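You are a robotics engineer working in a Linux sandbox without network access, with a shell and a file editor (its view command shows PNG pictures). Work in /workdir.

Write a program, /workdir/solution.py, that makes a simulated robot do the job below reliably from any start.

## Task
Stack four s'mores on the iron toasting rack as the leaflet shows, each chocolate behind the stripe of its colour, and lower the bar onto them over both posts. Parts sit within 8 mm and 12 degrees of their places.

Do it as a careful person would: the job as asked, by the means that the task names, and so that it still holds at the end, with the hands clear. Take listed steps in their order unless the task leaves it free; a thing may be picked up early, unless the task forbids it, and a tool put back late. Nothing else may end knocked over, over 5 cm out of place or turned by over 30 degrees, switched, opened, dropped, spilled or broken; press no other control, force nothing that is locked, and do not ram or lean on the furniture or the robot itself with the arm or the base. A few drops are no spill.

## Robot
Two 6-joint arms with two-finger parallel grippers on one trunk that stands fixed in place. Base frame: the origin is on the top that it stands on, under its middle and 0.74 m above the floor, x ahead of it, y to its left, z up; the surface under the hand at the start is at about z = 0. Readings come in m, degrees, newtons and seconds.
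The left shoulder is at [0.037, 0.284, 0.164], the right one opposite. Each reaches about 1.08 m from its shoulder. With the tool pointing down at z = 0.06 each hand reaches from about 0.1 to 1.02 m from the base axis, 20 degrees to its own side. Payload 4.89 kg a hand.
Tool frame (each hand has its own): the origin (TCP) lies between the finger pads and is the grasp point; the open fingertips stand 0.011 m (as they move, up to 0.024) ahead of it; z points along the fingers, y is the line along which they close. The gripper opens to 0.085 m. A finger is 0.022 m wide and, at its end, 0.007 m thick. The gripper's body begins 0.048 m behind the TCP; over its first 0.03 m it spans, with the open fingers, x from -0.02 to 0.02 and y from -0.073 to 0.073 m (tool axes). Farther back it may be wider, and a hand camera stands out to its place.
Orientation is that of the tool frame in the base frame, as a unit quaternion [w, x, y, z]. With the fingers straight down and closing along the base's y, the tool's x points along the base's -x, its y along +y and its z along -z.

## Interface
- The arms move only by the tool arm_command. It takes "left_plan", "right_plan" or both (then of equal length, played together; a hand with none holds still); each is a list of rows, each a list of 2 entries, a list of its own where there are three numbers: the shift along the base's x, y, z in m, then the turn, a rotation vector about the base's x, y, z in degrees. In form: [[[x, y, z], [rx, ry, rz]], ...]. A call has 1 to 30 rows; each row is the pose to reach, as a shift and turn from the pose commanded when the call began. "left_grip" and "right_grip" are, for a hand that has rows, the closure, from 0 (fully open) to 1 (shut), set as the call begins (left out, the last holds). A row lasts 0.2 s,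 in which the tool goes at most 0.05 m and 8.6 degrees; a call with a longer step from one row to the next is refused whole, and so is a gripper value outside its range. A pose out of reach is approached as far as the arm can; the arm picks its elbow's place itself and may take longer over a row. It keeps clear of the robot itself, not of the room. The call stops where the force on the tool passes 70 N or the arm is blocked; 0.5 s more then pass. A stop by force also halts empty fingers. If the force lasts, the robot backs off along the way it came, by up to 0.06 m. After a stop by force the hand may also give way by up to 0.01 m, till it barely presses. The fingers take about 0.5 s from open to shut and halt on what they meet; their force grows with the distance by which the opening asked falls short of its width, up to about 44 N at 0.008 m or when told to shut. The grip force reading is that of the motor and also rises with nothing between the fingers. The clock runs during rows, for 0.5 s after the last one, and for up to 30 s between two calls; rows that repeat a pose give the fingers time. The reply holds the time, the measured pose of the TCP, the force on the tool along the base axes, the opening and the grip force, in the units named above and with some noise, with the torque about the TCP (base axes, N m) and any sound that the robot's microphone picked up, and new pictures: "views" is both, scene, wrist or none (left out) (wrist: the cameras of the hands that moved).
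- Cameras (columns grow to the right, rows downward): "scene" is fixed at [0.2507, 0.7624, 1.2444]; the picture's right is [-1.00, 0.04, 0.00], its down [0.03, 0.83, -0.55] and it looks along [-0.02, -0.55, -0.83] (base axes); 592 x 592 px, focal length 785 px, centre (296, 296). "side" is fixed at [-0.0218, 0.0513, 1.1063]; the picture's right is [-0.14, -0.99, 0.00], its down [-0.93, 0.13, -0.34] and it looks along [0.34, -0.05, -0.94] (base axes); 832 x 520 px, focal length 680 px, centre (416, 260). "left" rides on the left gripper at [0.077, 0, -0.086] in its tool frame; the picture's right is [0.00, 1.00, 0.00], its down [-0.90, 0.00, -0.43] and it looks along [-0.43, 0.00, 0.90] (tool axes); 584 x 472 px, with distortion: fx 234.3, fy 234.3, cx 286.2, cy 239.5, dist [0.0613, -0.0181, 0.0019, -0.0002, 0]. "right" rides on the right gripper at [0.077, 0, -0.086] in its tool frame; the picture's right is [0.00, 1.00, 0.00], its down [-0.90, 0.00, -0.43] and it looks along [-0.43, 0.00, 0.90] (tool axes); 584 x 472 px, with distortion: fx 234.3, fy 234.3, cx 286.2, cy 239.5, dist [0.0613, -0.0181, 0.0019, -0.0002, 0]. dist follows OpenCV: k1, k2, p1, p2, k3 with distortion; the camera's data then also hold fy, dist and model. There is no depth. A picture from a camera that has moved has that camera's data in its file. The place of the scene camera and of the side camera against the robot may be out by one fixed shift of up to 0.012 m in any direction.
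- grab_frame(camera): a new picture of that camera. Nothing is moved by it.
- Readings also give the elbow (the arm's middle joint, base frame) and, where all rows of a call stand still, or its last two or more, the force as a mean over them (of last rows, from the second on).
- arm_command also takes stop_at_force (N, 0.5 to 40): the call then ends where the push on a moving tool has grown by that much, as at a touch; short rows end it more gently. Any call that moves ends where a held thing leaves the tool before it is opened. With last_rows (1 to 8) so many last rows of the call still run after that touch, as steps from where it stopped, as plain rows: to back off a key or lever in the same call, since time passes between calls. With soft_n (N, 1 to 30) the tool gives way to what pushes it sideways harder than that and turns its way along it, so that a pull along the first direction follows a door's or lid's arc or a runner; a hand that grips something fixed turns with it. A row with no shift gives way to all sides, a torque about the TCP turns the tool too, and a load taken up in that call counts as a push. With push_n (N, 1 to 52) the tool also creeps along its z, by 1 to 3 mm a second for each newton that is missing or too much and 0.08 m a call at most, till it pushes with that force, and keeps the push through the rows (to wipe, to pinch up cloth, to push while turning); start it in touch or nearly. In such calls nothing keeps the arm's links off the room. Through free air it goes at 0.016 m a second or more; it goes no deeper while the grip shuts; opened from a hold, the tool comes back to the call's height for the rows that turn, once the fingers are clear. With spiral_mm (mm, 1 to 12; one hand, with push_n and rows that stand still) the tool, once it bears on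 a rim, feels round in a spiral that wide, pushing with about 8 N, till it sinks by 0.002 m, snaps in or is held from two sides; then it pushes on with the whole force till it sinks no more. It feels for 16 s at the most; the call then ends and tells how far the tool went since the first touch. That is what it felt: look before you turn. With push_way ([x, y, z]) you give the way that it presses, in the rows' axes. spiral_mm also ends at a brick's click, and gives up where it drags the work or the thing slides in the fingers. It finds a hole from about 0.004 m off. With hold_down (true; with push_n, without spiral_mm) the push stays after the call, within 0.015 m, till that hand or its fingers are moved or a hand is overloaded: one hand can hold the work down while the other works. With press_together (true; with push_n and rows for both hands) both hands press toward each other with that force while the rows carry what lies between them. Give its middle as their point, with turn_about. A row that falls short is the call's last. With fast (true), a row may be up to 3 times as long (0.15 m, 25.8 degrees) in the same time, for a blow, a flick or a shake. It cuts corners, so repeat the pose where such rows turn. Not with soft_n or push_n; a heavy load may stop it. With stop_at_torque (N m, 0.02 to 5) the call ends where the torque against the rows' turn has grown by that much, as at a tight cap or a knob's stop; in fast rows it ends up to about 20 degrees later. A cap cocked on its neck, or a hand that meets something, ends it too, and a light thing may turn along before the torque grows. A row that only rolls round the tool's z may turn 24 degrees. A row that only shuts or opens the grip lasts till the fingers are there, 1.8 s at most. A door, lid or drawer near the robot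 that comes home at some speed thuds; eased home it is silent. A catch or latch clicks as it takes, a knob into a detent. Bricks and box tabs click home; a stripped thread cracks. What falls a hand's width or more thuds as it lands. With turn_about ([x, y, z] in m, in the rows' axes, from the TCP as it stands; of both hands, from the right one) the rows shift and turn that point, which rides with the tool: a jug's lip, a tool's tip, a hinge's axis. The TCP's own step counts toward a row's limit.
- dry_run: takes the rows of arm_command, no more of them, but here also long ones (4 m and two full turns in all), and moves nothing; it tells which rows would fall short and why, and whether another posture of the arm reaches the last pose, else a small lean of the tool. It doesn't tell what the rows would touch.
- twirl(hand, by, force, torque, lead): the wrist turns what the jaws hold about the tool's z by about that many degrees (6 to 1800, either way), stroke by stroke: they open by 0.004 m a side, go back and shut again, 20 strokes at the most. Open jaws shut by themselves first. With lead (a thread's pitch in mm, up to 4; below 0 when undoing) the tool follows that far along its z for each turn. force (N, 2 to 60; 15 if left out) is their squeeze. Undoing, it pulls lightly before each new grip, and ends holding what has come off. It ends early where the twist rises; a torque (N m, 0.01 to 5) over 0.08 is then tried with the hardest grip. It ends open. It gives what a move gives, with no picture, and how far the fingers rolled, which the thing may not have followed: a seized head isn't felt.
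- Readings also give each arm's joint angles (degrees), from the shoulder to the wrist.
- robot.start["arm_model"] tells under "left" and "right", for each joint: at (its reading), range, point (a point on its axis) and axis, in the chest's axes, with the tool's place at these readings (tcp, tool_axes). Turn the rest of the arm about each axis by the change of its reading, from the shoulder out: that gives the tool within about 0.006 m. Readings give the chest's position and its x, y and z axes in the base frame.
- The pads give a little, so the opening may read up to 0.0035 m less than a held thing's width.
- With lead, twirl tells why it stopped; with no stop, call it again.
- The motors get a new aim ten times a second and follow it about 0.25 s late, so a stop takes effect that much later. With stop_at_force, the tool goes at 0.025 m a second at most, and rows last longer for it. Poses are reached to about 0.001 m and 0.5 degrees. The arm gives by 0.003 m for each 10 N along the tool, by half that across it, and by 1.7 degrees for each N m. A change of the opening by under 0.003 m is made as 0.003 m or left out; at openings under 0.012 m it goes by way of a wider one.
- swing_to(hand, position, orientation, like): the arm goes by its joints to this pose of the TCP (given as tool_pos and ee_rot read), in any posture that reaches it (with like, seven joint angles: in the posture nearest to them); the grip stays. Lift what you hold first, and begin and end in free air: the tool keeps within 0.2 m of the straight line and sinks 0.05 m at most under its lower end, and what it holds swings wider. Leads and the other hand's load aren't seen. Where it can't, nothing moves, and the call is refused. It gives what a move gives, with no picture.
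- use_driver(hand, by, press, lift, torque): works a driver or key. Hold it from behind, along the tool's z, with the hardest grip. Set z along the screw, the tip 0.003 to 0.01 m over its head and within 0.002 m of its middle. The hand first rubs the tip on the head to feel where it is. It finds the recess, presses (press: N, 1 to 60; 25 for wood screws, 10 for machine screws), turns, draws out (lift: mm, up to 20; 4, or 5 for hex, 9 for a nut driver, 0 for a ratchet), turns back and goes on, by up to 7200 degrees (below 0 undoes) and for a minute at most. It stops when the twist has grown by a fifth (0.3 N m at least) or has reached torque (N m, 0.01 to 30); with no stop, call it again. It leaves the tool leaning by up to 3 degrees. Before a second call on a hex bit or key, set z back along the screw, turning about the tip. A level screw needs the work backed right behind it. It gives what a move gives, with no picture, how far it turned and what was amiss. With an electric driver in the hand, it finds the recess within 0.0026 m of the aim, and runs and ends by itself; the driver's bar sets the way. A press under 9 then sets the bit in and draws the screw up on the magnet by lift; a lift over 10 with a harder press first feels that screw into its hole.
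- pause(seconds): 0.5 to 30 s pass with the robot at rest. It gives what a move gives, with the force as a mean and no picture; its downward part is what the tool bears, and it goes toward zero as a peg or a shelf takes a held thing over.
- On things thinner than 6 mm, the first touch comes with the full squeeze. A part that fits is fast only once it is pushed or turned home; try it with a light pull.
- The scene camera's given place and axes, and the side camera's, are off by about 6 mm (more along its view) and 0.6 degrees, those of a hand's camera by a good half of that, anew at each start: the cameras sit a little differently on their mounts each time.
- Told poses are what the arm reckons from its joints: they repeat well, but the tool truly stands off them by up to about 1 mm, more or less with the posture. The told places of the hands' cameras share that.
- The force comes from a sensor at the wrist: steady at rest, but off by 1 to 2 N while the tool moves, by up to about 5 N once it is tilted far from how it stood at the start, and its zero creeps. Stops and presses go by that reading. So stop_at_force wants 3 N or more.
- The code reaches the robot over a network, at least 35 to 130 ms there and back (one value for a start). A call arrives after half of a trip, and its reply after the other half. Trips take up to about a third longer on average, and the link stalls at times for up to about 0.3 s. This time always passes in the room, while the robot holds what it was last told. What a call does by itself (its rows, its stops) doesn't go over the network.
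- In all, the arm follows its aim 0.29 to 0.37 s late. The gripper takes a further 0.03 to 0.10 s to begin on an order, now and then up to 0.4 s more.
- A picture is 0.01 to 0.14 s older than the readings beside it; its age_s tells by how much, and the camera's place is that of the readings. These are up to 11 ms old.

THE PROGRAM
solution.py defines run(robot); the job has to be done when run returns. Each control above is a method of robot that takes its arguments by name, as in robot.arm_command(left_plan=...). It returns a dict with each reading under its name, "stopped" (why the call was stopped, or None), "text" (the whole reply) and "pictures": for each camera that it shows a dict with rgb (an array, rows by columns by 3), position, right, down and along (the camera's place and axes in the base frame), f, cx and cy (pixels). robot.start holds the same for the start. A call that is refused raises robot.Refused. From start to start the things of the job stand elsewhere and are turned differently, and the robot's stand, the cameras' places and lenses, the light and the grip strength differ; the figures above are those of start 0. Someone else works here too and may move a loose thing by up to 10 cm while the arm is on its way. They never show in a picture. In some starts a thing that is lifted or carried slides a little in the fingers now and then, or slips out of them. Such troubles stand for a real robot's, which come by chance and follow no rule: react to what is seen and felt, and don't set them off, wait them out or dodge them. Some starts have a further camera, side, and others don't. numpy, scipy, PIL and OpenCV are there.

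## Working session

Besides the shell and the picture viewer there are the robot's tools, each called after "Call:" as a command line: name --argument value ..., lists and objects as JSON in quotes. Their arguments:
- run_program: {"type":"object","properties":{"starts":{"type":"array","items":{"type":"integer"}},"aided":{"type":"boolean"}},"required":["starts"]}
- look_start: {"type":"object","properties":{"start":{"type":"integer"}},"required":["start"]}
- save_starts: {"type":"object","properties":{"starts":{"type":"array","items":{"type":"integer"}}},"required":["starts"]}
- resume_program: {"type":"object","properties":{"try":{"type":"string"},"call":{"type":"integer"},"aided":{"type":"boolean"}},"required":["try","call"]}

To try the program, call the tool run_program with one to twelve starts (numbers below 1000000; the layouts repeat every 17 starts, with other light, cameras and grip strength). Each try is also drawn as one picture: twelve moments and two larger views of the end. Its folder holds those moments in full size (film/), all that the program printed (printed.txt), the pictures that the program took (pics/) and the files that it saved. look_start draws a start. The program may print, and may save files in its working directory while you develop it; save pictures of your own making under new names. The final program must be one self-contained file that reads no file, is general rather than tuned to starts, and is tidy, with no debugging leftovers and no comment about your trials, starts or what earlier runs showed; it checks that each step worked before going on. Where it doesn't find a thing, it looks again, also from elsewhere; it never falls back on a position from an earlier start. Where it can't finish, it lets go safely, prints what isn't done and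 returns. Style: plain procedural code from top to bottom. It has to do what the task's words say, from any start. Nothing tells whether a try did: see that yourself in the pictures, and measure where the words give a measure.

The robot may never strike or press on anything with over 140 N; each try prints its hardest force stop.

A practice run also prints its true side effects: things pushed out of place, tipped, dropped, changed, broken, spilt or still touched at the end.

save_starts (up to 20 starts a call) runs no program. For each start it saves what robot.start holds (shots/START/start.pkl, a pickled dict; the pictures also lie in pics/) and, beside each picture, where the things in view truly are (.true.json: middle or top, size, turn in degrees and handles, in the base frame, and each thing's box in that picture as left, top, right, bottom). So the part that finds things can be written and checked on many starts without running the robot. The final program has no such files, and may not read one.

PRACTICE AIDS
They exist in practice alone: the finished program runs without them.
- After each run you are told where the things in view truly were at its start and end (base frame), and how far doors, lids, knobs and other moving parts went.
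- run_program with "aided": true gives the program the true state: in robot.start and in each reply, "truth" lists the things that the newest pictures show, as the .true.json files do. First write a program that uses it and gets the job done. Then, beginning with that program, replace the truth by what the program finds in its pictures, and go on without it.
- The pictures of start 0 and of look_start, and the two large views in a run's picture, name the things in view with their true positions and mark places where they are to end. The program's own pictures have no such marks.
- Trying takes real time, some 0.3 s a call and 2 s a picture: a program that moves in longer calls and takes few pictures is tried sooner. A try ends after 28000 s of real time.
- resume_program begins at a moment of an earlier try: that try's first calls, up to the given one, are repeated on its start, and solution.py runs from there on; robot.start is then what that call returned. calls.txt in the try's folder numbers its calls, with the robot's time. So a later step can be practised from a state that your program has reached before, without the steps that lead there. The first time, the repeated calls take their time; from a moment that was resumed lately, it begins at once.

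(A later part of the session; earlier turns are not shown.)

```bash
cd /workdir && cat src/20_search.py
```

```text
# ---------------------------------------------------------------- finding things

# Level of a thing's pattern, level of its origin, size of a cell, least score, most guesses in a picture.
SEARCH = {"rack": (PLATE_TOP, 0, 0.003, 0.9, 1), "bar": (0.004, 0, 0.003, 0.55, 1),
          "leaflet": (0, 0, 0.004, 1.1, 1), "boards": (BOARD_TOP, 0, 0.004, 0.28, 1),
          "cracker": (0.0215, 0.0183, 0.00125, 0.9, 10), "chocolate": (0.021, 0.0185, 0.00125, 0.9, 6),
          "marshmallow": (0.015, 0.015, 0.002, 0.45, 6)}


def grid_of(span, step):
    ticks = np.arange(-span, span, step)
    return np.stack(np.meshgrid(ticks, ticks, [0], indexing="ij"), -1)[:, :, 0]


def laid_out(view, points):
    """The colours that a picture has at a grid of points, and where they hold."""
    pixels = project(view, points)
    return sample(view["rgb"], pixels), sample(view["free"], pixels) > 0.99


def edge_field(colours, valid):
    """Edges as a doubled angle, of length near one wherever the contrast is clear."""
    level = cv2.blur(colours, (5, 5)) + 10
    gx, gy = (cv2.Sobel(colours, -1, *order) / (8 * level) for order in ((0, 1), (1, 0)))
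    energy = (gx * gx + gy * gy).mean(2)
    field = np.dstack([(gx * gx - gy * gy).mean(2), (2 * gx * gy).mean(2)]) / (energy + 0.03 ** 2)[..., None]
    return field * cv2.erode(valid.astype(np.uint8), np.ones((5, 5)))[..., None]


def mark_field(colours, valid, size, sign, contrast):
    """Marks narrower than size cells that are darker (sign -1) or lighter (1) than what surrounds them."""
    grey = sign * np.log(colours.mean(2) + 10)
    marks = cv2.morphologyEx(grey, cv2.MORPH_TOPHAT, np.ones((size, size), np.uint8))
    return np.minimum(marks / contrast, 1) * cv2.erode(valid.astype(np.uint8), np.ones((size + 2, size + 2)))


def rectangle(length, width, middle=(0, 0), count=120):
    """Points on a rectangle's sides with the angle of each side's normal."""
    corners = np.array([(1, -1), (1, 1), (-1, 1), (-1, -1), (1, -1)]) * (length / 2, width / 2) + middle
    return np.array([(*point, side * np.pi / 2) for side in range(4) for point in np.linspace(
        corners[side], corners[side + 1], max(2, round(count * (width, length)[side % 2] / (2 * length + 2 * width))))])


def best_places(score, grid, apart, least, count):
    """Cells of the highest separate peaks of a score."""
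    size = 2 * round(apart / (grid[1, 0, 0] - grid[0, 0, 0])) + 1
    rows, columns = np.nonzero((score >= cv2.dilate(score, np.ones((size, size)))) & (score > least))
    order = np.argsort(-score[rows, columns])[:count]
    return list(zip(rows[order], columns[order]))


def vote(field, step, sides, marks, yaws):
    """Best score and yaw in each cell for a flat pattern of sides and weighted marks."""
    half = int(np.linalg.norm(np.vstack([sides, marks])[:, :2], axis=1).max() / step) + 4
    size = [cv2.getOptimalDFTSize(max(count, half + 1) + half) for count in field.shape[:2]]
    spectra = fft.rfft2(np.moveaxis(field, 2, 0).astype(np.float32), size)
    spectra *= ndimage.fourier_gaussian(np.ones(spectra.shape[1:]), 0.6, size[1])
    best, best_yaw = np.full(field.shape[:2], -9, np.float32), np.zeros(field.shape[:2])
    for yaw in yaws:
        doubled, kernels = 2 * (sides[:, 2] + np.radians(yaw)), np.zeros((3, *size), np.float32)
        for kernel, points, weights in zip(kernels, (sides, sides, marks),
                                           (np.cos(doubled) / len(sides), np.sin(doubled) / len(sides), marks[:, 2])):
            np.add.at(kernel, tuple(np.round(-turn(z=yaw)[:2, :2] @ points[:, :2].T / step).astype(int)), weights)
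        score = fft.irfft2((spectra * fft.rfft2(kernels)).sum(0), size)[:len(best), :len(best.T)]
        best_yaw[score > best] = yaw
        best = np.maximum(best, score)
    return best, best_yaw


def weighted(plus, minus):
    return np.array([(*p, 1 / len(plus)) for p in plus] + [(*p, -1 / len(minus)) for p in minus])


def round_score(view, field, grid):
    """How well the silhouette of a standing marshmallow fits each cell."""
    step = grid[1, 0, 0] - grid[0, 0, 0]
    slant = (grid[..., :2] - view["pose"][:2, 3]) / (view["pose"][2, 3] - grid[0, 0, 2])
    cells = np.dstack(np.indices(grid.shape[:2]))
    field = cv2.GaussianBlur(field, (0, 0), 0.8)
    votes = []
    for normal in disc((0, 0, 0), 1, 24)[:, :2]:
        sweep = np.clip(4 * (slant @ normal), -1, 1)[..., None] * slant
        found = sample(field, (cells + (0.016 * normal + 0.012 * sweep) / step)[..., ::-1])
        votes.append(found @ np.float32([normal[0] ** 2 - normal[1] ** 2, 2 * normal[0] * normal[1]]))
    return np.mean(votes, 0)


def pattern(kind, view, colours, valid):
    """How a flat thing looks from above: its marks in the picture, its sides, its weighted marks, its yaws."""
    if kind == "cracker":
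        between = list(product((-0.021, -0.007, 0.007, 0.021), repeat=2))
        return (mark_field(colours, valid, 5, -1, 0.08), rectangle(0.055, 0.055), weighted(DOTS, between),
                np.arange(0, 90, 6))
    if kind == "chocolate":
        groove = np.linspace(-0.016, 0.016, 12)
        marks = weighted([(t, 0) for t in groove] + [(0, t) for t in groove],
                         list(product((-0.013, -0.007, 0.007, 0.013), repeat=2)))
        return mark_field(colours, valid, 7, -1, 0.2), rectangle(0.039, 0.039), marks, np.arange(0, 90, 7.5)
    if kind == "rack":
        along = [x + t for x in BAYS for t in np.linspace(-0.014, 0.014, 5)]
        brackets = [(x + a, b) for x in BAYS for a, b in product((-0.03, 0.03), repeat=2)]
        marks = weighted(brackets + [(x, STRIPE_Y) for x in along], [(x, -STRIPE_Y - 0.008) for x in along])
        return (mark_field(colours, valid, 7, 1, 0.3), rectangle(0.39, 0.094, (0, -0.005), 300), marks,
                np.arange(0, 360, 2.5))
    if kind == "bar":
        eyes = [(x + 0.0115 * np.cos(a), 0.0115 * np.sin(a), a) for x in POSTS for a in np.arange(0, 6.28, 0.16)]
        marks = weighted([(x, 0) for x in POSTS], [(x, 0) for x in BAYS]) * (1, 1, 0.3)
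        return (mark_field(colours, valid, 5, -1, 0.5), np.vstack([rectangle(0.33, 0.0166, count=200), eyes]), marks,
                np.arange(0, 180, 1.5))
    if kind == "boards":
        sides = np.vstack([rectangle(length, width, (x, y)) for x, y, length, width, _ in BOARDS])
        return valid, sides, np.zeros((1, 3)), np.arange(-9, 10, 1.5)
    foot = np.linspace(-0.21, 0.21, 100)
    beside = [(0.012, side * y) for side in (-1, 1) for y in np.linspace(0.225, 0.26, 20)]
    white = np.minimum(colours.min(2) / np.percentile(view["rgb"].min(2), 95), 1) * valid
    return (white, np.column_stack([0 * foot, foot, 0 * foot]),
            weighted([(0.012, y) for y in foot], [(-0.012, y) for y in foot] + beside), np.arange(-45, 45, 2))


def guesses(view, kind, plane, span, whole=1.0):
    """Scores and rough poses of things of a kind that one picture may show on a plane, whole or in part."""
    level, middle, step, least, count = SEARCH[kind]
    grid = grid_of(span, step)
    points = apply(plane, grid + (0, 0, level - middle))
    colours, valid = laid_out(view, points)
    field = edge_field(colours, valid)
    if kind == "marshmallow":
        score, yaw = round_score(view, field, points), np.zeros(valid.shape)
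    else:
        marked, *rest = pattern(kind, view, colours, valid)
        score, yaw = vote(np.dstack([field, marked]), step, *rest)
    return [(score[cell], view, plane @ frame(grid[cell], turn(z=yaw[cell])))
            for cell in best_places(score, grid, 0.02, whole * least, count)]


def level_guesses(views, kind, lift=0.0, known=()):
    """Guesses for things that lie level, at their usual height or that much above it."""
    planes = [frame((*view["pose"][:2, 3], SEARCH[kind][1] + lift)) for view in views]
    return [guess for view, plane in zip(views, planes) for guess in guesses(
        uncovered(view, known, plane, kind), kind, plane, min(0.45, 1.4 * view["pose"][2, 3]))]


def guesses_near(views, kind, place, known):
    """The best guesses for a piece of food that lies near a place, at any tilt."""
    tilts = [(0, 1)] + [(20, 8), (40, 12), (60, 16), (78, 20)] * (kind != "marshmallow")
    planes = [frame(place, turn(*axis)) @ frame((0, 0, lift))
              for tilt, count in tilts for axis in disc((0, 0, 0), tilt, count) for lift in (-0.012, 0, 0.012)]
    guessed = [guess for view, plane in product(views, planes) if facing(view, plane)
               for guess in guesses(uncovered(view, known, plane, kind), kind, plane, 0.06, 0.7)]
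    return best_first([guess for guess in guessed if apart(guess[2], kind, known)])[:60]


def best_first(guessed):
    return sorted(guessed, key=lambda guess: -guess[0])


def facing(view, pose):
    """Whether a view has more than a glancing look at the upper face of a flat part."""
    sight = view["pose"][:3, 3] - pose[:3, 3]
    return sight @ pose[:3, 2] > 0.3 * np.linalg.norm(sight)


def showing(views, pose, kind, share=None):
    """The views in which the gripper and the picture's border leave enough of a thing free."""
    share = share or (0.5 if kind in HEIGHT else 0.3)
    points = apply(pose, np.vstack([body for body, _, _ in SHAPES[kind]]))
    return [view for view in views if sample(view["free"], project(view, points)[None]).mean() >= share]


def masked(view, bodies):
    """A view in which some things, given as kind and pose, are left out."""
    free = view["free"].copy() if bodies else view["free"]
    for kind, pose in bodies:
        for body, inside, _ in SHAPES[kind]:
            if inside != DARK:
                blot(view, free, apply(pose, body))
    return dict(view, free=free)


def uncovered(view, bodies, pose, kind):
    """A view without those of some things that may hide a part, as they lie between it and the camera."""
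    sight = view["pose"][:3, 3] - pose[:3, 3]
    ahead = sight / np.linalg.norm(sight) if kind == "marshmallow" else pose[:3, 2] * np.sign(pose[:3, 2] @ sight)
    return masked(view, [(name, other) for name, other in bodies if (other - pose)[:3, 3] @ ahead > 0.012])


def clear_views(views, bodies, pose, kind, share=None):
    """The views that show a part in spite of some other things, with those left out."""
    views = [uncovered(view, bodies, pose, kind) for view in showing(views, pose, kind, share)]
    return showing(views, pose, kind, share)


def likeness(view, pose, kind):
    """How well a thing's outline, and its marks if they can be seen, lie on the edges in a picture, 0 to 1."""
    edges = find_edges(view, pose, SHAPES[kind], 2)
    if kind not in ("cracker", "chocolate"):
        return match(edges)
    rim = match(edges, edges["piece"] == 0)
    return np.sqrt(rim * match(edges, edges["piece"] > 0)) if facing(view, pose) else rim


def stands_out(view, pose):
    """How far a marshmallow's outline is lighter inside than outside, 0 to 1."""
    points, _ = outline(view, pose, SHAPES["marshmallow"][0][0], 0.003)
    inside, outside = sample(view["rgb"], project(view, apply(pose, [0.8 * points, 1.2 * points]))).mean(2)
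    return min(1.0, np.mean(inside > outside + 5) / 0.8)


def quality(views, pose, kind):
    """A thing's likeness in the two views that show it best."""
    return np.mean(sorted(likeness(view, pose, kind) for view in views)[-2:])


def levelled(pose):
    return frame(pose[:3, 3], turn(z=yaw_of(pose)))


def slide_to_fit(views, pose, kind, reaches):
    """Refines a pose along the table only."""
    round_one = kind == "marshmallow" and tilt_of(pose) < 1
    return fit_pose(views, pose, SHAPES[kind], (0.004, 0.004, 0, 0, 0, 0 if round_one else 4), reaches)


def best_fit(views, pose, kind, radius, reaches=(8, 5, 3, 2)):
    """Quality and pose of the best fit along the table; while none is good, it starts from farther round the pose."""
    tried = []
    for ring, count in ((0, 1), (0.006, 6), (0.013, 10), (0.02, 14)):
        if ring <= radius and max((score for score, _ in tried), default=0) < 0.75:
            fits = [slide_to_fit(views, shifted(pose, shift), kind, reaches) for shift in disc((0, 0, 0), ring, count)]
            tried += [(quality(views, fitted, kind), fitted) for fitted in fits]
    return max(tried, key=lambda entry: entry[0] - 12 * min(gap(entry[1], pose), 0.008))


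def settle(views, pose, kind):
    """Fits a piece of food in all directions; where it stands level or on a known top, it is held to that."""
    pose = fit_pose(views, pose, SHAPES[kind], (0.004, 0.004, 0.004, 8, 8, 8), (3, 2))
    if tilt_of(pose) < (11 if kind == "marshmallow" else 5):
        pose = fit_pose(views, levelled(pose), SHAPES[kind], (0.004, 0.004, 0.004, 0, 0, 4), (2,))
        off = min(np.array([0, BOARD_TOP, RAIL_TOP]) + HEIGHT[kind] / 2 - pose[2, 3], key=abs)
        if abs(off) < 0.002:
            pose = slide_to_fit(views, shifted(pose, (0, 0, off)), kind, (2,))
    return pose


def tinted(views, points, kind):
    """How far the views show each of a grid of points white, for a marshmallow, or else warm in colour."""
    colours, valid = map(np.array, zip(*(laid_out(view, points) for view in views)))
    tint = colours.min(-1) / 255 if kind == "marshmallow" else 1 - (colours[..., 2] + 10) / (colours[..., 0] + 10)
    return (np.maximum(tint, 0) * valid).sum(0) / (valid.sum(0) + 1)


def on_table(pose):
    return frame((*pose[:2, 3], 0), turn(z=yaw_of(pose)))


def at_handle(views, pose):
    """A rough pose of the bar, shifted to where the wood of its handle is seen."""
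    grid = grid_of(0.2, 0.003)
    wood = tinted(views, apply(pose, grid + (0, 0, HANDLE_TOP / 2)), "bar")
    score = cv2.blur(wood, (5, 25)) - cv2.blur(wood, (5, 45)) - 10 * np.maximum(np.abs(grid[..., 1]) - 0.027, 0)
    return pose @ frame(grid[np.unravel_index(score.argmax(), score.shape)])


def settle_bar(views, pose):
    """Fits the bar in all directions, also as lying on either side; level on the table, it is held to that."""
    refine = partial(fit_pose, views, shape=SHAPES["bar"], sigma=(0.005, 0.005, 0.005, 15, 15, 3), reaches=(8, 5, 3, 2))
    tried = [refine(pose)]
    if quality(views, tried[0], "bar") < 0.8:
        handle = at_handle(views, on_table(pose))
        tried += [refine(handle @ frame((0, y, 0)) @ rolled(roll)) for y, roll in product((-0.008, 0, 0.008), (90, -90))]
    pose = max(tried, key=lambda trial: sum(likeness(view, trial, "bar") for view in views))
    if tilt_of(pose) < 8 and apply(pose, ENDS)[:, 2].max() < 0.012:
        return slide_to_fit(views, on_table(pose), "bar", (3, 2))
    return pose


def work_out(views, view, guess, kind):
    """Makes a pose that fits all views of a guess from one view."""
    shape, eye = SHAPES[kind], view["pose"][:3, 3]
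    if kind not in HEIGHT:
        sigma = (0.01, 0.01, 0.01, 3, 3, 3) if guess[2, 3] > 0 else (0.01, 0.01, 0, 0, 0, 3)
        pose = fit_pose(views, guess, shape, sigma, (12, 8, 5, 3, 2))
        return settle_bar(views, pose) if kind == "bar" else pose
    ray = (guess[:3, 3] - eye) / (guess[2, 3] - eye[2])
    on_ray = [shifted(guess, ray * lift) for lift in np.arange(-0.015, 0.025, 0.0075)]
    pose = max(on_ray, key=lambda trial: sum(match(find_edges(other, trial, shape, 3)) for other in views))
    pose = fit_pose(views, pose, shape, (0.005, 0.005, 0.005, 0, 0, 8), (5, 3))
    starts = [pose] + [guess] * int(tilt_of(guess) > 1)
    starts += [frame(pose[:3, 3], turn(z=yaw) @ turn(y=90)) for yaw in (0, 45, 90, 135) if kind == "marshmallow"]
    tried = [fit_pose(views, start, shape, (0.004, 0.004, 0.004, 20, 20, 20), (4, 3)) for start in starts]
    return settle(views, max(tried, key=lambda trial: sum(likeness(other, trial, kind) for other in views)), kind)


def credible(views, pose, kind):
    """Whether a fit is a thing of this kind. Many things look a little like a marshmallow on its side."""
    lowest = apply(pose, SHAPES[kind][0][0])[:, 2].min()
    on_its_side = kind == "marshmallow" and tilt_of(pose) > 60
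    least = (0.81 if on_its_side else 0.64) + 0.08 * (len(views) == 1)
    if kind == "marshmallow":
        proof = np.mean(sorted(likeness(view, pose, kind) * stands_out(view, pose) for view in views)[-2:])
    else:
        proof = max(likeness(view, pose, kind) * (kind == "bar" or facing(view, pose)) for view in views)
    return (pose[2, 3] > -0.001 and not (on_its_side and lowest < -0.002)
            and min(proof, quality(views, pose, kind)) > least)


def apart(pose, kind, bodies):
    """Whether a find lies beside or upon some things, and so is none of them."""
    return all(gap(pose, other) > 0.024 or pose[2, 3] - other[2, 3] > (0.02 if name == kind == "marshmallow" else 0.005)
               for name, other in bodies)


def find(views, kind, guessed, known=()):
    """Yields the poses that the guesses lead to, apart from the known things; their list may grow meanwhile."""
    tried = []
    for _, view, guess in best_first(guessed):
        if any(gap(guess, other) < 0.008 and guess[:3, 2] @ other[:3, 2] > 0.95 for other in tried):
            continue
        tried.append(guess)
        others = clear_views(views, known, guess, kind)
        if others:
            pose = work_out(others, view, guess, kind)
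            if apart(pose, kind, known) and credible(others, pose, kind):
                yield pose


def best_find(views, kind, guessed, known):
    """The find that fits all views best, or None; one that fits well ends the search."""
    best, best_pose = 0, None
    for pose in islice(find(views, kind, guessed, known), 6):
        score = np.mean([likeness(view, pose, kind) for view in clear_views(views, known, pose, kind, 0.3)])
        if score > best:
            best, best_pose = score, pose
        if best > 0.8:
            break
    return best_pose


def odd_places(views, kind, rack, known):
    """Places round the rack that have the tint of a part, and that no known thing accounts for."""
    grid = grid_of(0.26, 0.004)
    points = apply(rack, grid + (0, 0, 0.02))
    score = cv2.blur(tinted([masked(view, known) for view in views], points, kind), (7, 7))
    return [frame(points[cell]) for cell in best_places(score, grid, 0.025, 0.1, 3)]


def brightness(views, pose, points):
    """Lightness of a patch in the view that has the least glare on it."""
    pixels = [(view, project(view, apply(pose, points))[None]) for view in views]
    return min((np.median(sample(view["rgb"], at)[..., 1]) for view, at in pixels
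                if sample(view["free"], at).min() > 0.99), default=np.nan)
```

```bash
cd /workdir && cat src/30_arms.py
```

```text
# ---------------------------------------------------------------- room for the arms and hands

SIDE = {"left": 1, "right": -1}
WIDE_OPEN = 0.085
ROWS = 28

# Points on the things, for keeping the hand clear of them.
SOLIDS = {
    "rack": np.vstack([lattice((x, 0, POST_TOP / 2), (0.007, 0.007, POST_TOP)) for x in POSTS]),
    "cracker": lattice((0, 0, 0), (0.056, 0.056, 0.0065)),
    "chocolate": lattice((0, 0, 0), (0.04, 0.04, 0.007)),
    "marshmallow": barrel(0, [(0.006, -0.015), (0.013, -0.015), (0.016, -0.009), (0.016, 0), (0.016, 0.009),
                              (0.013, 0.015), (0.006, 0.015)], 16),
    "bar": np.vstack([lattice((0, 0, 0.014), (0.077, 0.018, 0.02)), lattice((0, 0, 0.004), (0.34, 0.0166, 0))]
                     + [barrel(x, [(0.0116, 0.004), (0.0116, EYE_TOP), (0.005, EYE_TOP)], 12) for x in POSTS]),
    "leaflet": lattice((0, 0, 0.15), (0, 0.42, 0.3), 0.012) @ turn(y=27).T,
    "wall": lattice((0, 0, 0.3), (0, 1.6, 0.6), 0.04),
    "trunk": lattice((0.04, 0, 0.058), (0.08, 0.09, 0.116), 0.015),
}


def arm_foot(hand):
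    return np.array([0.06, 0.42 * SIDE[hand], 0.164])


def strain(hand, tool):
    """How near a pose is to the arm's limits, the trunk and the other arm: 0 if easy, infinite if out of bounds."""
    wrist = tool[:3, 3] - 0.242 * tool[:3, 2] - arm_foot(hand)
    pan = np.arctan2(wrist[1], wrist[0]) + SIDE[hand] * np.arcsin(0.134 / max(np.hypot(*wrist[:2]), 0.135))
    ahead = np.array([np.cos(pan), np.sin(pan), 0])
    link = tool[2, 2] * -ahead + (0, 0, tool[:3, 2] @ ahead)
    link /= np.linalg.norm(link)
    forearm = wrist - 0.1 * link
    near, roll = forearm @ ahead, np.degrees(np.arctan2(tool[:3, 1] @ link, -tool[:3, 0] @ link))
    flange = tool[:3, 3] - 0.15 * tool[:3, 2]
    parked_shoulder = (0.115, -0.333 * SIDE[hand], 0.235)
    used = np.array([(0.17 - near) / 0.065, (np.hypot(near, forearm[2]) - 0.76) / 0.045, (abs(roll) - 140) / 27,
                     (abs(np.degrees(pan)) - 65) / 60, (0.26 - np.linalg.norm(flange - parked_shoulder)) / 0.075,
                     (0.15 - np.hypot(*flange[:2])) / 0.08])
    return np.inf if used.max() > 1 else 3 * (np.maximum(used, 0) ** 2).sum()


def hand_boxes(width, opening):
    """Lowest and highest corners of the boxes that hold one half of a hand that closes from opening to width."""
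    tip = tip_depth(width)
    return np.array([[(-0.011, width / 2, tip - 0.033), (0.011, opening / 2 + 0.008, tip)],
                     [(-0.016, width / 2, tip - 0.05), (0.016, opening / 2 + 0.026, tip - 0.033)],
                     [(-0.02, width / 2, -0.048), (0.02, min(opening / 2 + 0.04, 0.073), tip - 0.05)],
                     [(-0.02, 0, -0.08), (0.02, 0.073, -0.048)],
                     [(-0.057, 0, -0.125), (0.1, 0.028, -0.075)],
                     [(-0.048, 0, -0.3), (0.048, 0.048, -0.08)]])


def clearance(tool, boxes, points):
    """Least distance from the hand to the points, and from all but the pads to what lies flat on the table."""
    local = (points - tool[:3, 3]) @ tool[:3, :3]
    local[:, 1] = np.abs(local[:, 1])
    local = local[(np.abs(local[:, :2]) < np.abs(boxes[..., :2]).max((0, 1)) + 0.03).all(1)]
    outside = np.maximum(boxes[:, 0] - local[:, None], local[:, None] - boxes[:, 1]).max(2)
    corners = boxes[1:6] * tool[2, :3]
    corners[..., 1] = -np.abs(corners[..., 1])
    return min(outside.min(initial=0.03), tool[2, 3] + corners.min(1).sum(1).min() - RAIL_TOP)


def stacked(world):
    """Kind and pose of each part on the rack."""
    return [(part["kind"], world["rack"] @ part["seat"]) for stack in world["stacks"] for part in stack]


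def tops(world):
    """Kind and pose of the crackers that top the finished stacks."""
    return [(kind, pose) for kind, pose in stacked(world) if pose[2, 3] > STACK_TOP - 0.008]


def lying(things):
    """Kind and pose of each of some things whose pose is known."""
    return [(thing["kind"], thing["pose"]) for thing in things if thing["pose"] is not None]


def food(world):
    return stacked(world) + lying(world["loose"])


def solid_points(bodies):
    return np.vstack([np.empty((0, 3))] + [apply(pose, SOLIDS[kind]) for kind, pose in bodies if pose is not None])


def wall(world):
    """The pose of the nearest wall that there may be: just behind the leaflet's stand."""
    return frame((0.2 + (0.5 if world["leaflet"] is None else world["leaflet"][0, 3]), 0, 0))


def obstacles(world, without=None):
    """Points on all that a hand has to keep clear of, and under the tops of the stacks, where it can't come down."""
    fixed = [("rack", world["rack"]), ("leaflet", world["leaflet"]), ("wall", wall(world)), ("trunk", frame())]
    eaves = [(kind, raised(pose, -0.018)) for kind, pose in tops(world)]
    others = [thing for thing in world["loose"] + [world["bar"]] if thing is not without]
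    return solid_points(fixed + stacked(world) + eaves + lying(others))


def floor_under(world, points):
    """The height of the table, the rack's plate, a board or a rail under each point."""
    heights = np.zeros(len(points))
    for kind, slabs in SLABS.items():
        if world[kind] is not None:
            inside = np.abs(apply(inverse(world[kind]), points)[:, None, :2] - slabs[:, :2]) < slabs[:, 2:4] / 2 + 0.001
            heights = np.maximum(heights, (inside.all(2) * slabs[:, 4]).max(1))
    return heights


def covered(pose, kind, points, margin=0.002):
    """Whether something lies in the upper half of a part at this pose, or straight above it."""
    pose = frame(pose[:3, 3]) if kind == "marshmallow" else pose
    local = apply(inverse(pose), points)
    height = local[:, 2] / max(pose[2, 2], 0.1)
    reach = np.linalg.norm(local[:, :2] - np.outer(height, pose[2, :2]), 2 if kind == "marshmallow" else np.inf, axis=1)
    return bool(((height > 0) & (reach < WIDTH[kind] / 2 + margin)).any())


# ---------------------------------------------------------------- moving

def tool_pose(world, hand):
    w, x, y, z = world["now"][hand + "_ee_rot"]
    return frame(world["now"][hand + "_tool_pos"], Rotation.from_quat([x, y, z, w]).as_matrix())


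def rows_of(start, path):
    """The poses as shifts and turns from start; a turn goes on beyond 180 degrees where the path does."""
    rows, twist = [], np.zeros(3)
    for pose in path:
        short = turn_of(pose[:3, :3] @ start[:3, :3].T)
        long = short - 360 * short / (np.linalg.norm(short) + 1e-9)
        twist = min((short, long), key=lambda way: np.linalg.norm(way - twist))
        rows.append([(pose[:3, 3] - start[:3, 3]).tolist(), twist.tolist()])
    return rows


def follow(world, paths, opening=None, **options):
    """Takes each hand along its poses; tells why the arms were stopped, if they were."""
    starts = {hand: tool_pose(world, hand) for hand in paths}
    count = max(len(path) for path in paths.values())
    paths = {hand: path + path[-1:] * (count - len(path)) for hand, path in paths.items()}
    for first in range(0, count, ROWS):
        orders = {hand + "_plan": rows_of(starts[hand], path[first:first + ROWS]) for hand, path in paths.items()}
        if opening is not None and first == 0:
            orders.update({hand + "_grip": 1 - opening / WIDE_OPEN for hand in paths})
        world["now"].update(world["robot"].arm_command(**orders, **options))
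        if world["now"]["stopped"]:
            return world["now"]["stopped"]
        starts = {hand: path[:first + ROWS][-1] for hand, path in paths.items()}
    return None


def move(world, paths, opening=None):
    """Follows the paths through free air and checks that the hands got there."""
    stopped = follow(world, {hand: path + path[-1:] * 2 for hand, path in paths.items()}, opening)
    if stopped:
        raise Trouble(f"the arm was {stopped}")
    for hand, path in paths.items():
        reached = tool_pose(world, hand)
        if (np.linalg.norm(reached[:3, 3] - path[-1][:3, 3]) > 0.006
                or np.linalg.norm(turn_of(reached[:3, :3] @ path[-1][:3, :3].T)) > 3):
            world["refused"].append((hand, path[-1]))
            raise Trouble(f"the {hand} arm fell short")


def refused(world, hand, tool):
    """Whether this arm could not reach such a pose before."""
    return any(hand == who and gap(tool, pose) < 0.015 and np.abs(tool - pose)[:3, :3].max() < 0.1
               for who, pose in world["refused"])


def look(world, hand):
    picture = world["robot"].grab_frame(camera=hand)["pictures"][hand]
    mount = world["mounts"].get(hand, frame())
    return make_view(hand, picture, tool_pose(world, hand), world["now"][hand + "_grip_width"], mount)


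def straight(a, b, step=0.02):
    """Poses on the line from a to b."""
    shift, twist = b[:3, 3] - a[:3, 3], turn_of(b[:3, :3] @ a[:3, :3].T)
    count = int(np.ceil(max(np.linalg.norm(shift) / step, np.linalg.norm(twist) / max(4, 180 * step), 1)))
    return [frame(a[:3, 3] + shift * t, turn(*(twist * t)) @ a[:3, :3]) for t in np.arange(1, count + 1) / count]


def sweep(hand, a, b, extra_turn):
    """Poses from a to b on a curve round the arm's foot, starting and ending gently."""
    def numbers(pose):
        x, y, z = pose[:3, 3] - arm_foot(hand)
        swing = np.cross((0, 0, -1), pose[:3, 2])
        swing *= np.degrees(np.arccos(min(1, -pose[2, 2]))) / (np.linalg.norm(swing) + 1e-9)
        heading = yaw_of(turn(*-swing) @ pose[:3, :3] @ pointing_down(0).T)
        return np.array([np.hypot(x, y), np.arctan2(y, x), z, heading, *swing])

    def pose_of(radius, bearing, z, heading, *swing):
        return frame(arm_foot(hand) + (radius * np.cos(bearing), radius * np.sin(bearing), z),
                     turn(*swing) @ pointing_down(heading))

    start = numbers(a)
    change = numbers(b) - start
    change[3] = wrap(change[3]) - np.sign(wrap(change[3])) * extra_turn
    length = np.linalg.norm(change[:3] * (1, start[0] + max(change[0], 0), 1))
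    count = int(np.ceil(max(length / 0.04, (abs(change[3]) + np.linalg.norm(change[4:])) / 6.3, 1))) + 3
    pace = np.minimum(np.minimum(np.arange(count), np.arange(count)[::-1]) + 1, 4)
    return [pose_of(*(start + change * share)) for share in np.cumsum(pace) / pace.sum()]


def route(world, hand, a, b, boxes, without=None, bend=lambda pose: pose):
    """A path from a up, over the things on the table, and down to b."""
    points = obstacles(world, without)
    for level, extra_turn in product((0.1, 0.125, 0.15, 0.2, 0.26, 0.33), (0, 360)):
        up, over = (raised(pose, max(0, level - pose[2, 3])) for pose in (a, b))
        corners = [up] + [bend(pose) for pose in sweep(hand, up, over, extra_turn)]
        across = [pose for pair in zip(corners, corners[1:]) for pose in straight(*pair, 0.044)]
        if all(strain(hand, pose) < np.inf and clearance(pose, boxes, points) > 0.014 for pose in across[2:-2]):
            return straight(a, up) + across + straight(over, b)
    return None


def thinned(path):
    return [path[k] for k in np.linspace(0, len(path) - 1, 12).astype(int)]


def passable(world, hand, path):
    """Whether an arm could follow some poses from where it stands."""
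    rows = rows_of(tool_pose(world, hand), path)
    return "fall short" not in world["robot"].dry_run(**{hand + "_plan": rows})["text"]


def open_route(world, hand, goal):
    return route(world, hand, tool_pose(world, hand), goal, hand_boxes(0.03, WIDE_OPEN))


def travel(world, goals, opening=None):
    """Takes empty hands to their goals."""
    paths = {hand: open_route(world, hand, goal) for hand, goal in goals.items()}
    if None in paths.values():
        raise Trouble("there is no clear way for the arm")
    move(world, paths, opening)


def look_from(world, goals, opening=WIDE_OPEN):
    travel(world, goals, opening)
    return [look(world, hand) for hand in goals]


def park(world, hand):
    """Takes a hand out of the way; where no route leads there, it is lifted clear and goes by its joints."""
    robot, goal = world["robot"], frame((0.36, 0.5 * SIDE[hand], 0.55), pointing_down(0))
    if np.linalg.norm(tool_pose(world, hand)[:3, 3] - goal[:3, 3]) < 0.02:
        return
    try:
        travel(world, {hand: goal})
    except Trouble:
        tool = tool_pose(world, hand)
        follow(world, {hand: straight(tool, raised(tool, max(0.36 - tool[2, 3], 0)))})
        world["now"].update(robot.swing_to(hand=hand, position=goal[:3, 3].tolist(), orientation=[0, 0, 1, 0],
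                                           like=list(robot.start[hand + "_joint angles"])))


def take_turn(world, hand):
    """Gives one hand the table to itself."""
    park(world, "left" if hand == "right" else "right")
    world["hand"] = hand


def look_around(world, place):
    """Close views of a place from up to four sides."""
    points, stations = obstacles(world), {hand: [] for hand in SIDE}
    for hand, yaw in product(SIDE, (-135, -45, 45, 135)):
        tools = (frame(place, pointing_down(yaw, lean)) @ frame((0, 0, -0.115)) for lean in (-12, 0, 15))
        stations[hand] += [tool for tool in tools if strain(hand, tool) < 2 and not refused(world, hand, tool)
                           and clearance(tool, hand_boxes(0.03, WIDE_OPEN), points) > 0.014][:1]
    hand = max(SIDE, key=lambda hand: len(stations[hand]) + SIDE[hand] * place[1])
    take_turn(world, hand)
    views = []
    for tool in stations[hand]:
        path = open_route(world, hand, tool)
        if path and passable(world, hand, thinned(path)):
            views += look_from(world, {hand: tool})
    return views


def lower(world, hand, goal):
    """Comes down to a pose slowly, stopping at a touch; gives the height that is left."""
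    start = tool_pose(world, hand)
    over = raised(goal, max(start[2, 3] - goal[2, 3], 0))
    follow(world, {hand: straight(start, over, 0.004) + straight(over, goal, 0.0018) + [goal]}, stop_at_force=3.5)
    return tool_pose(world, hand)[2, 3] - goal[2, 3]


def lift(world, hand, height):
    tool = tool_pose(world, hand)
    move(world, {hand: straight(tool, raised(tool, height), 0.01)})


def set_fingers(world, hand, opening):
    """Asks for an opening and gives the one that the fingers reach."""
    follow(world, {hand: [tool_pose(world, hand)] * 2}, opening)
    return world["now"][hand + "_grip_width"]
```

```bash
cd /workdir && cat src/40_survey.py
```

```text
# ---------------------------------------------------------------- the survey

# Rounds of camera stations: x, z and lean of both hands, y of the left and of the right one.
ROUNDS = ([(0.44, 0.25, 0, 0.42, -0.15), (0.44, 0.25, 0, 0.15, -0.42),
           (0.335, 0.22, 25, 0.15, -0.42), (0.335, 0.22, 25, 0.42, -0.15)],
          [(0.33, 0.24, 25, 0.56, -0.02), (0.35, 0.2, 12, 0.28, -0.28), (0.33, 0.24, 25, 0.02, -0.56),
           (0.46, 0.3, -10, 0.0, -0.56), (0.46, 0.3, -10, 0.29, -0.29), (0.46, 0.3, -10, 0.56, 0.0)])
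GROOVE_FREE = [(x, y, 0.0035) for x, y in product((-0.012, -0.008, 0.008, 0.012), repeat=2)]


def still_there(views, pose, kind, least=0.6, share=None):
    """A known thing's refined pose, or None where the views no longer show it there."""
    views = showing(views, pose, kind, share) if pose is not None else []
    if not views:
        return None
    score, fitted = best_fit(views, pose, kind, 0.015 * (kind in HEIGHT), (4, 3, 2))
    return fitted if gap(fitted, pose) < 0.004 and score > least else None


def lock_on(view, rack):
    """The rack's pose as one view has it, whose camera may sit a centimetre off."""
    trials = [fit_pose([view], rack @ frame((x, y, 0)), SHAPES["rack"], (0.004, 0.004, 0.004, 0.5, 0.5, 1), (8, 5, 3))
              for x, y in product((-0.01, 0, 0.01), (-0.012, -0.006, 0, 0.006, 0.012))]
    return max(trials, key=lambda trial: likeness(view, trial, "rack"))


def calibrate(world, hand, views):
    """Finds how a hand's camera truly sits, from pictures of the rack taken with the hand turned three ways."""
    take_turn(world, hand)
    outward = world["rack"][:2, 3] - arm_foot(hand)[:2]
    spot = arm_foot(hand)[:2] + outward * max(1, 0.3 / np.linalg.norm(outward))
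    near = [look_from(world, {hand: frame((spot[0] + ahead, spot[1], 0.16), pointing_down(yaw))})[0]
            for yaw, ahead in ((-90, 0.01), (0, 0.07), (90, 0.01))]
    used = near + showing([view for view in views if view["hand"] == hand], world["rack"], "rack", 0.45)
    sigma = np.array([0.004] * 3 + [0.5] * 3 + [0.006, 0.006, 1.5])
    stripes = np.array([(x, y, PLATE_TOP) for x in BAYS for y in (STRIPE_Y, -STRIPE_Y)])
    seen = [project(view, apply(lock_on(view, world["rack"]), stripes)) for view in near]

    def scenes(d):
        rack = nudged(world["rack"], np.array([d[6], d[7], 0, 0, 0, d[8]]))
        return [(dict(view, pose=view["told"] @ frame(d[:3], turn(*d[3:6]))), rack, SHAPES["rack"]) for view in used]

    def misses(d):
        return np.concatenate([d / sigma] + [(project(view, apply(rack, stripes)) - pixels).ravel()
                                             for (view, rack, _), pixels in zip(scenes(d), seen)])

    d = fit(scenes, sigma, (5, 4, 3, 2, 2), least_squares(misses, 0 * sigma, x_scale=sigma, loss="soft_l1").x)
    if min(likeness(view, rack, "rack") for view, rack, _ in scenes(d)[:3]) < 0.72:
        raise Trouble("the rack is not where it was seen")
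    world["mounts"][hand], world["rack"] = frame(d[:3], turn(*d[3:6])), scenes(d)[0][1]
    views += near
    for view in views:
        view["pose"] = view["told"] @ world["mounts"].get(view["hand"], frame())


def read_stripes(world, views):
    """Notes which bays take white chocolate: the two with the lighter stripes."""
    along = np.linspace(-0.014, 0.014, 8)
    shades = [brightness(views, world["rack"], [(x + t, STRIPE_Y, PLATE_TOP) for t in along]) for x in BAYS]
    if not np.sort(shades)[2] > 1.15 * np.sort(shades)[1] or np.isnan(shades).any():
        raise Trouble("the colours of the stripes can't be told apart")
    world["white_bays"] = [shade > np.median(shades) for shade in shades]


def missing(world, kind):
    return 4 * LAYERS.count(kind) - [name for name, _ in food(world)].count(kind)


def any_missing(world):
    return any(missing(world, kind) for kind in HEIGHT)


def strayed(world, kind, pose):
    """Whether a part lies elsewhere than where one of its kind lay at first."""
    return not any(name == kind and gap(pose, spot) < 0.005 and abs(pose[2, 3] - spot[2, 3]) < 0.003
                   and abs(tilt_of(pose) - tilt_of(spot)) < 15 for name, spot in world["spots"])


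def is_gone(views, pose, kind, hiding):
    """Whether the views show the place of a part without it."""
    views = clear_views(views, hiding, pose, kind, 0.4)
    return bool(views) and still_there(views, pose, kind, 0.5 if kind == "marshmallow" else 0.42, 0.4) is None


def recheck_loose(world, views):
    """Forgets the loose parts that a hand has failed with, and those that are gone."""
    world["loose"] = [thing for thing in world["loose"]
                      if not thing["doubted"] and not is_gone(views, thing["pose"], thing["kind"], food(world))]


def top_is_gone(world, views, stack):
    """Whether the top of a stack is not seen, though no loose part lies on it."""
    kind, pose = stack[-1]["kind"], world["rack"] @ stack[-1]["seat"]
    return (not covered(raised(pose, HEIGHT[kind] / 2 + 0.003), kind, solid_points(lying(world["loose"])), -0.004)
            and is_gone(views, pose, kind, food(world) + lying([world["bar"]])))


def note_loose(world, kind, pose, views):
    if world["surveys"] == 1:
        world["spots"].append((kind, pose))
    shade = brightness(clear_views(views, food(world), pose, kind), pose, GROOVE_FREE)
    world["loose"].append({"kind": kind, "pose": pose, "views": showing(views, pose, kind), "shade": shade,
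                           "doubted": False})


def examine(world, kind, guess, views, known):
    """Looks closely at where a part may have strayed to, and gives its pose and the views of it."""
    near = look_around(world, guess[:3, 3])
    park(world, world["hand"])
    if len(near) < 2:
        near += sorted(showing(views, guess, kind), key=lambda view: gap(view["pose"], guess))[:3]
    pose = best_find(near, kind, [(1, view, guess) for view in near[:1]], known)
    if pose is None or quality(near, pose, kind) < 0.85:
        pose = best_find(near, kind, guesses_near(near, kind, guess[:3, 3], known), known)
    return pose, near


def leads(world, views, kind, known):
    """Yields poses that a missing part may have: finds at three levels, then the best guesses, then odd places."""
    guessed = []
    for lift in (0, -0.015, 0.025):
        level = level_guesses(views, kind, lift, known)
        guessed += level
        yield from find(views, kind, level, known)
    if world["surveys"] > 1:
        yield from [pose for _, _, pose in best_first(guessed) if apart(pose, kind, known)][:1]
        fixed = [(name, world[name]) for name in ("boards", "leaflet") if world[name] is not None]
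        yield from odd_places(views, kind, world["rack"], known + fixed + lying([world["bar"]]))


def find_food(world, views, settled):
    """Adds the parts that are neither known nor settled on the rack to the loose ones."""
    known = settled + lying(world["loose"])
    for kind in [kind for kind in HEIGHT if missing(world, kind)]:
        for lead in leads(world, views, kind, known):
            if lead[0, 3] > wall(world)[0, 3] - 0.06:
                continue
            pose, near = examine(world, kind, lead, views, known) if world["surveys"] > 1 else (lead, views)
            if pose is not None:
                note_loose(world, kind, pose, near)
                known.append((kind, pose))
            if not missing(world, kind):
                break
    shades = sorted(thing["shade"] for thing in world["loose"] if thing["kind"] == "chocolate")
    if len(shades) == 4:
        world["white_above"] = np.sqrt(shades[1] * shades[2])


def account_for_food(world, views):
    """Finds every part. While one is missing, it may be what hides the chocolate or the cracker on a bay."""
    recheck_loose(world, views)
    while True:
        unseen = [stack for stack in world["stacks"] if stack and top_is_gone(world, views, stack)]
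        settled = [(part["kind"], world["rack"] @ part["seat"]) for stack in world["stacks"] for part in stack
                   if not any(part is other[-1] for other in unseen)]
        find_food(world, views, settled)
        firm = 2 * any_missing(world)
        if not [stack.pop() for stack in unseen if len(stack) > firm and top_is_gone(world, views, stack)]:
            return


def rough_rack(views):
    """The rack's pose from the one view that shows it best, or None."""
    score, view, guess = max(level_guesses(views, "rack"), key=lambda entry: entry[0], default=(0, None, None))
    return work_out([view], view, guess, "rack") if score > 1.2 else None


def find_again(views, pose, kind, hidden=()):
    """The pose of a thing that stands on the table, and that some things may partly hide; None if it isn't seen."""
    pose = still_there([masked(view, hidden) for view in views], pose, kind, 0.6, 0.15)
    return next(find(views, kind, level_guesses(views, kind)), None) if pose is None else pose


def find_bar(world, views):
    """Notes the pose of the bar, which may have come to lie on other things, and where it lay at first."""
    pose, guessed = still_there(views, world["bar"]["pose"], "bar", 0.6, 0.15), []
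    for lift in (0, 0.012, 0.03, STACK_TOP):
        if pose is None or quality(views, pose, "bar") < 0.8:
            guessed += level_guesses(views, "bar", lift)
            pose = best_find(views, "bar", guessed, ())
    if pose is not None and world["bar_home"] is None:
        world["bar_home"] = on_table(pose)
    world["bar"]["pose"] = pose


def survey(world):
    """Brings the knowledge of where things are up to date, looking from more places while any is missing."""
    views, rack = [], None
    dx, dy = 0.015 * turn(z=137 * world["surveys"])[:2, 0] * (world["surveys"] > 0)
    world["surveys"] += 1
    for stations in ROUNDS:
        for x, z, lean, *ys in stations:
            views += look_from(world, {hand: frame((x + dx, y + dy, z), pointing_down(0, lean))
                                       for hand, y in zip(SIDE, ys)})
        if len(world["mounts"]) < len(SIDE):
            world["rack"] = rough_rack(views)
            if world["rack"] is None:
                continue
            for hand in SIDE:
                calibrate(world, hand, views)
            park(world, "right")
        for kind in ("leaflet", "boards"):
            if world[kind] is None:
                world[kind] = find_again(views, None, kind)
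        find_bar(world, views)
        rack = find_again(views, world["rack"], "rack", stacked(world))
        if rack is None:
            continue
        world["rack"] = rack
        if world["white_bays"] is None:
            read_stripes(world, views)
        account_for_food(world, views)
        if not (world["leaflet"] is None or world["bar"]["pose"] is None or any_missing(world)):
            return
    if rack is None:
        raise Trouble("the rack is not to be seen")
```

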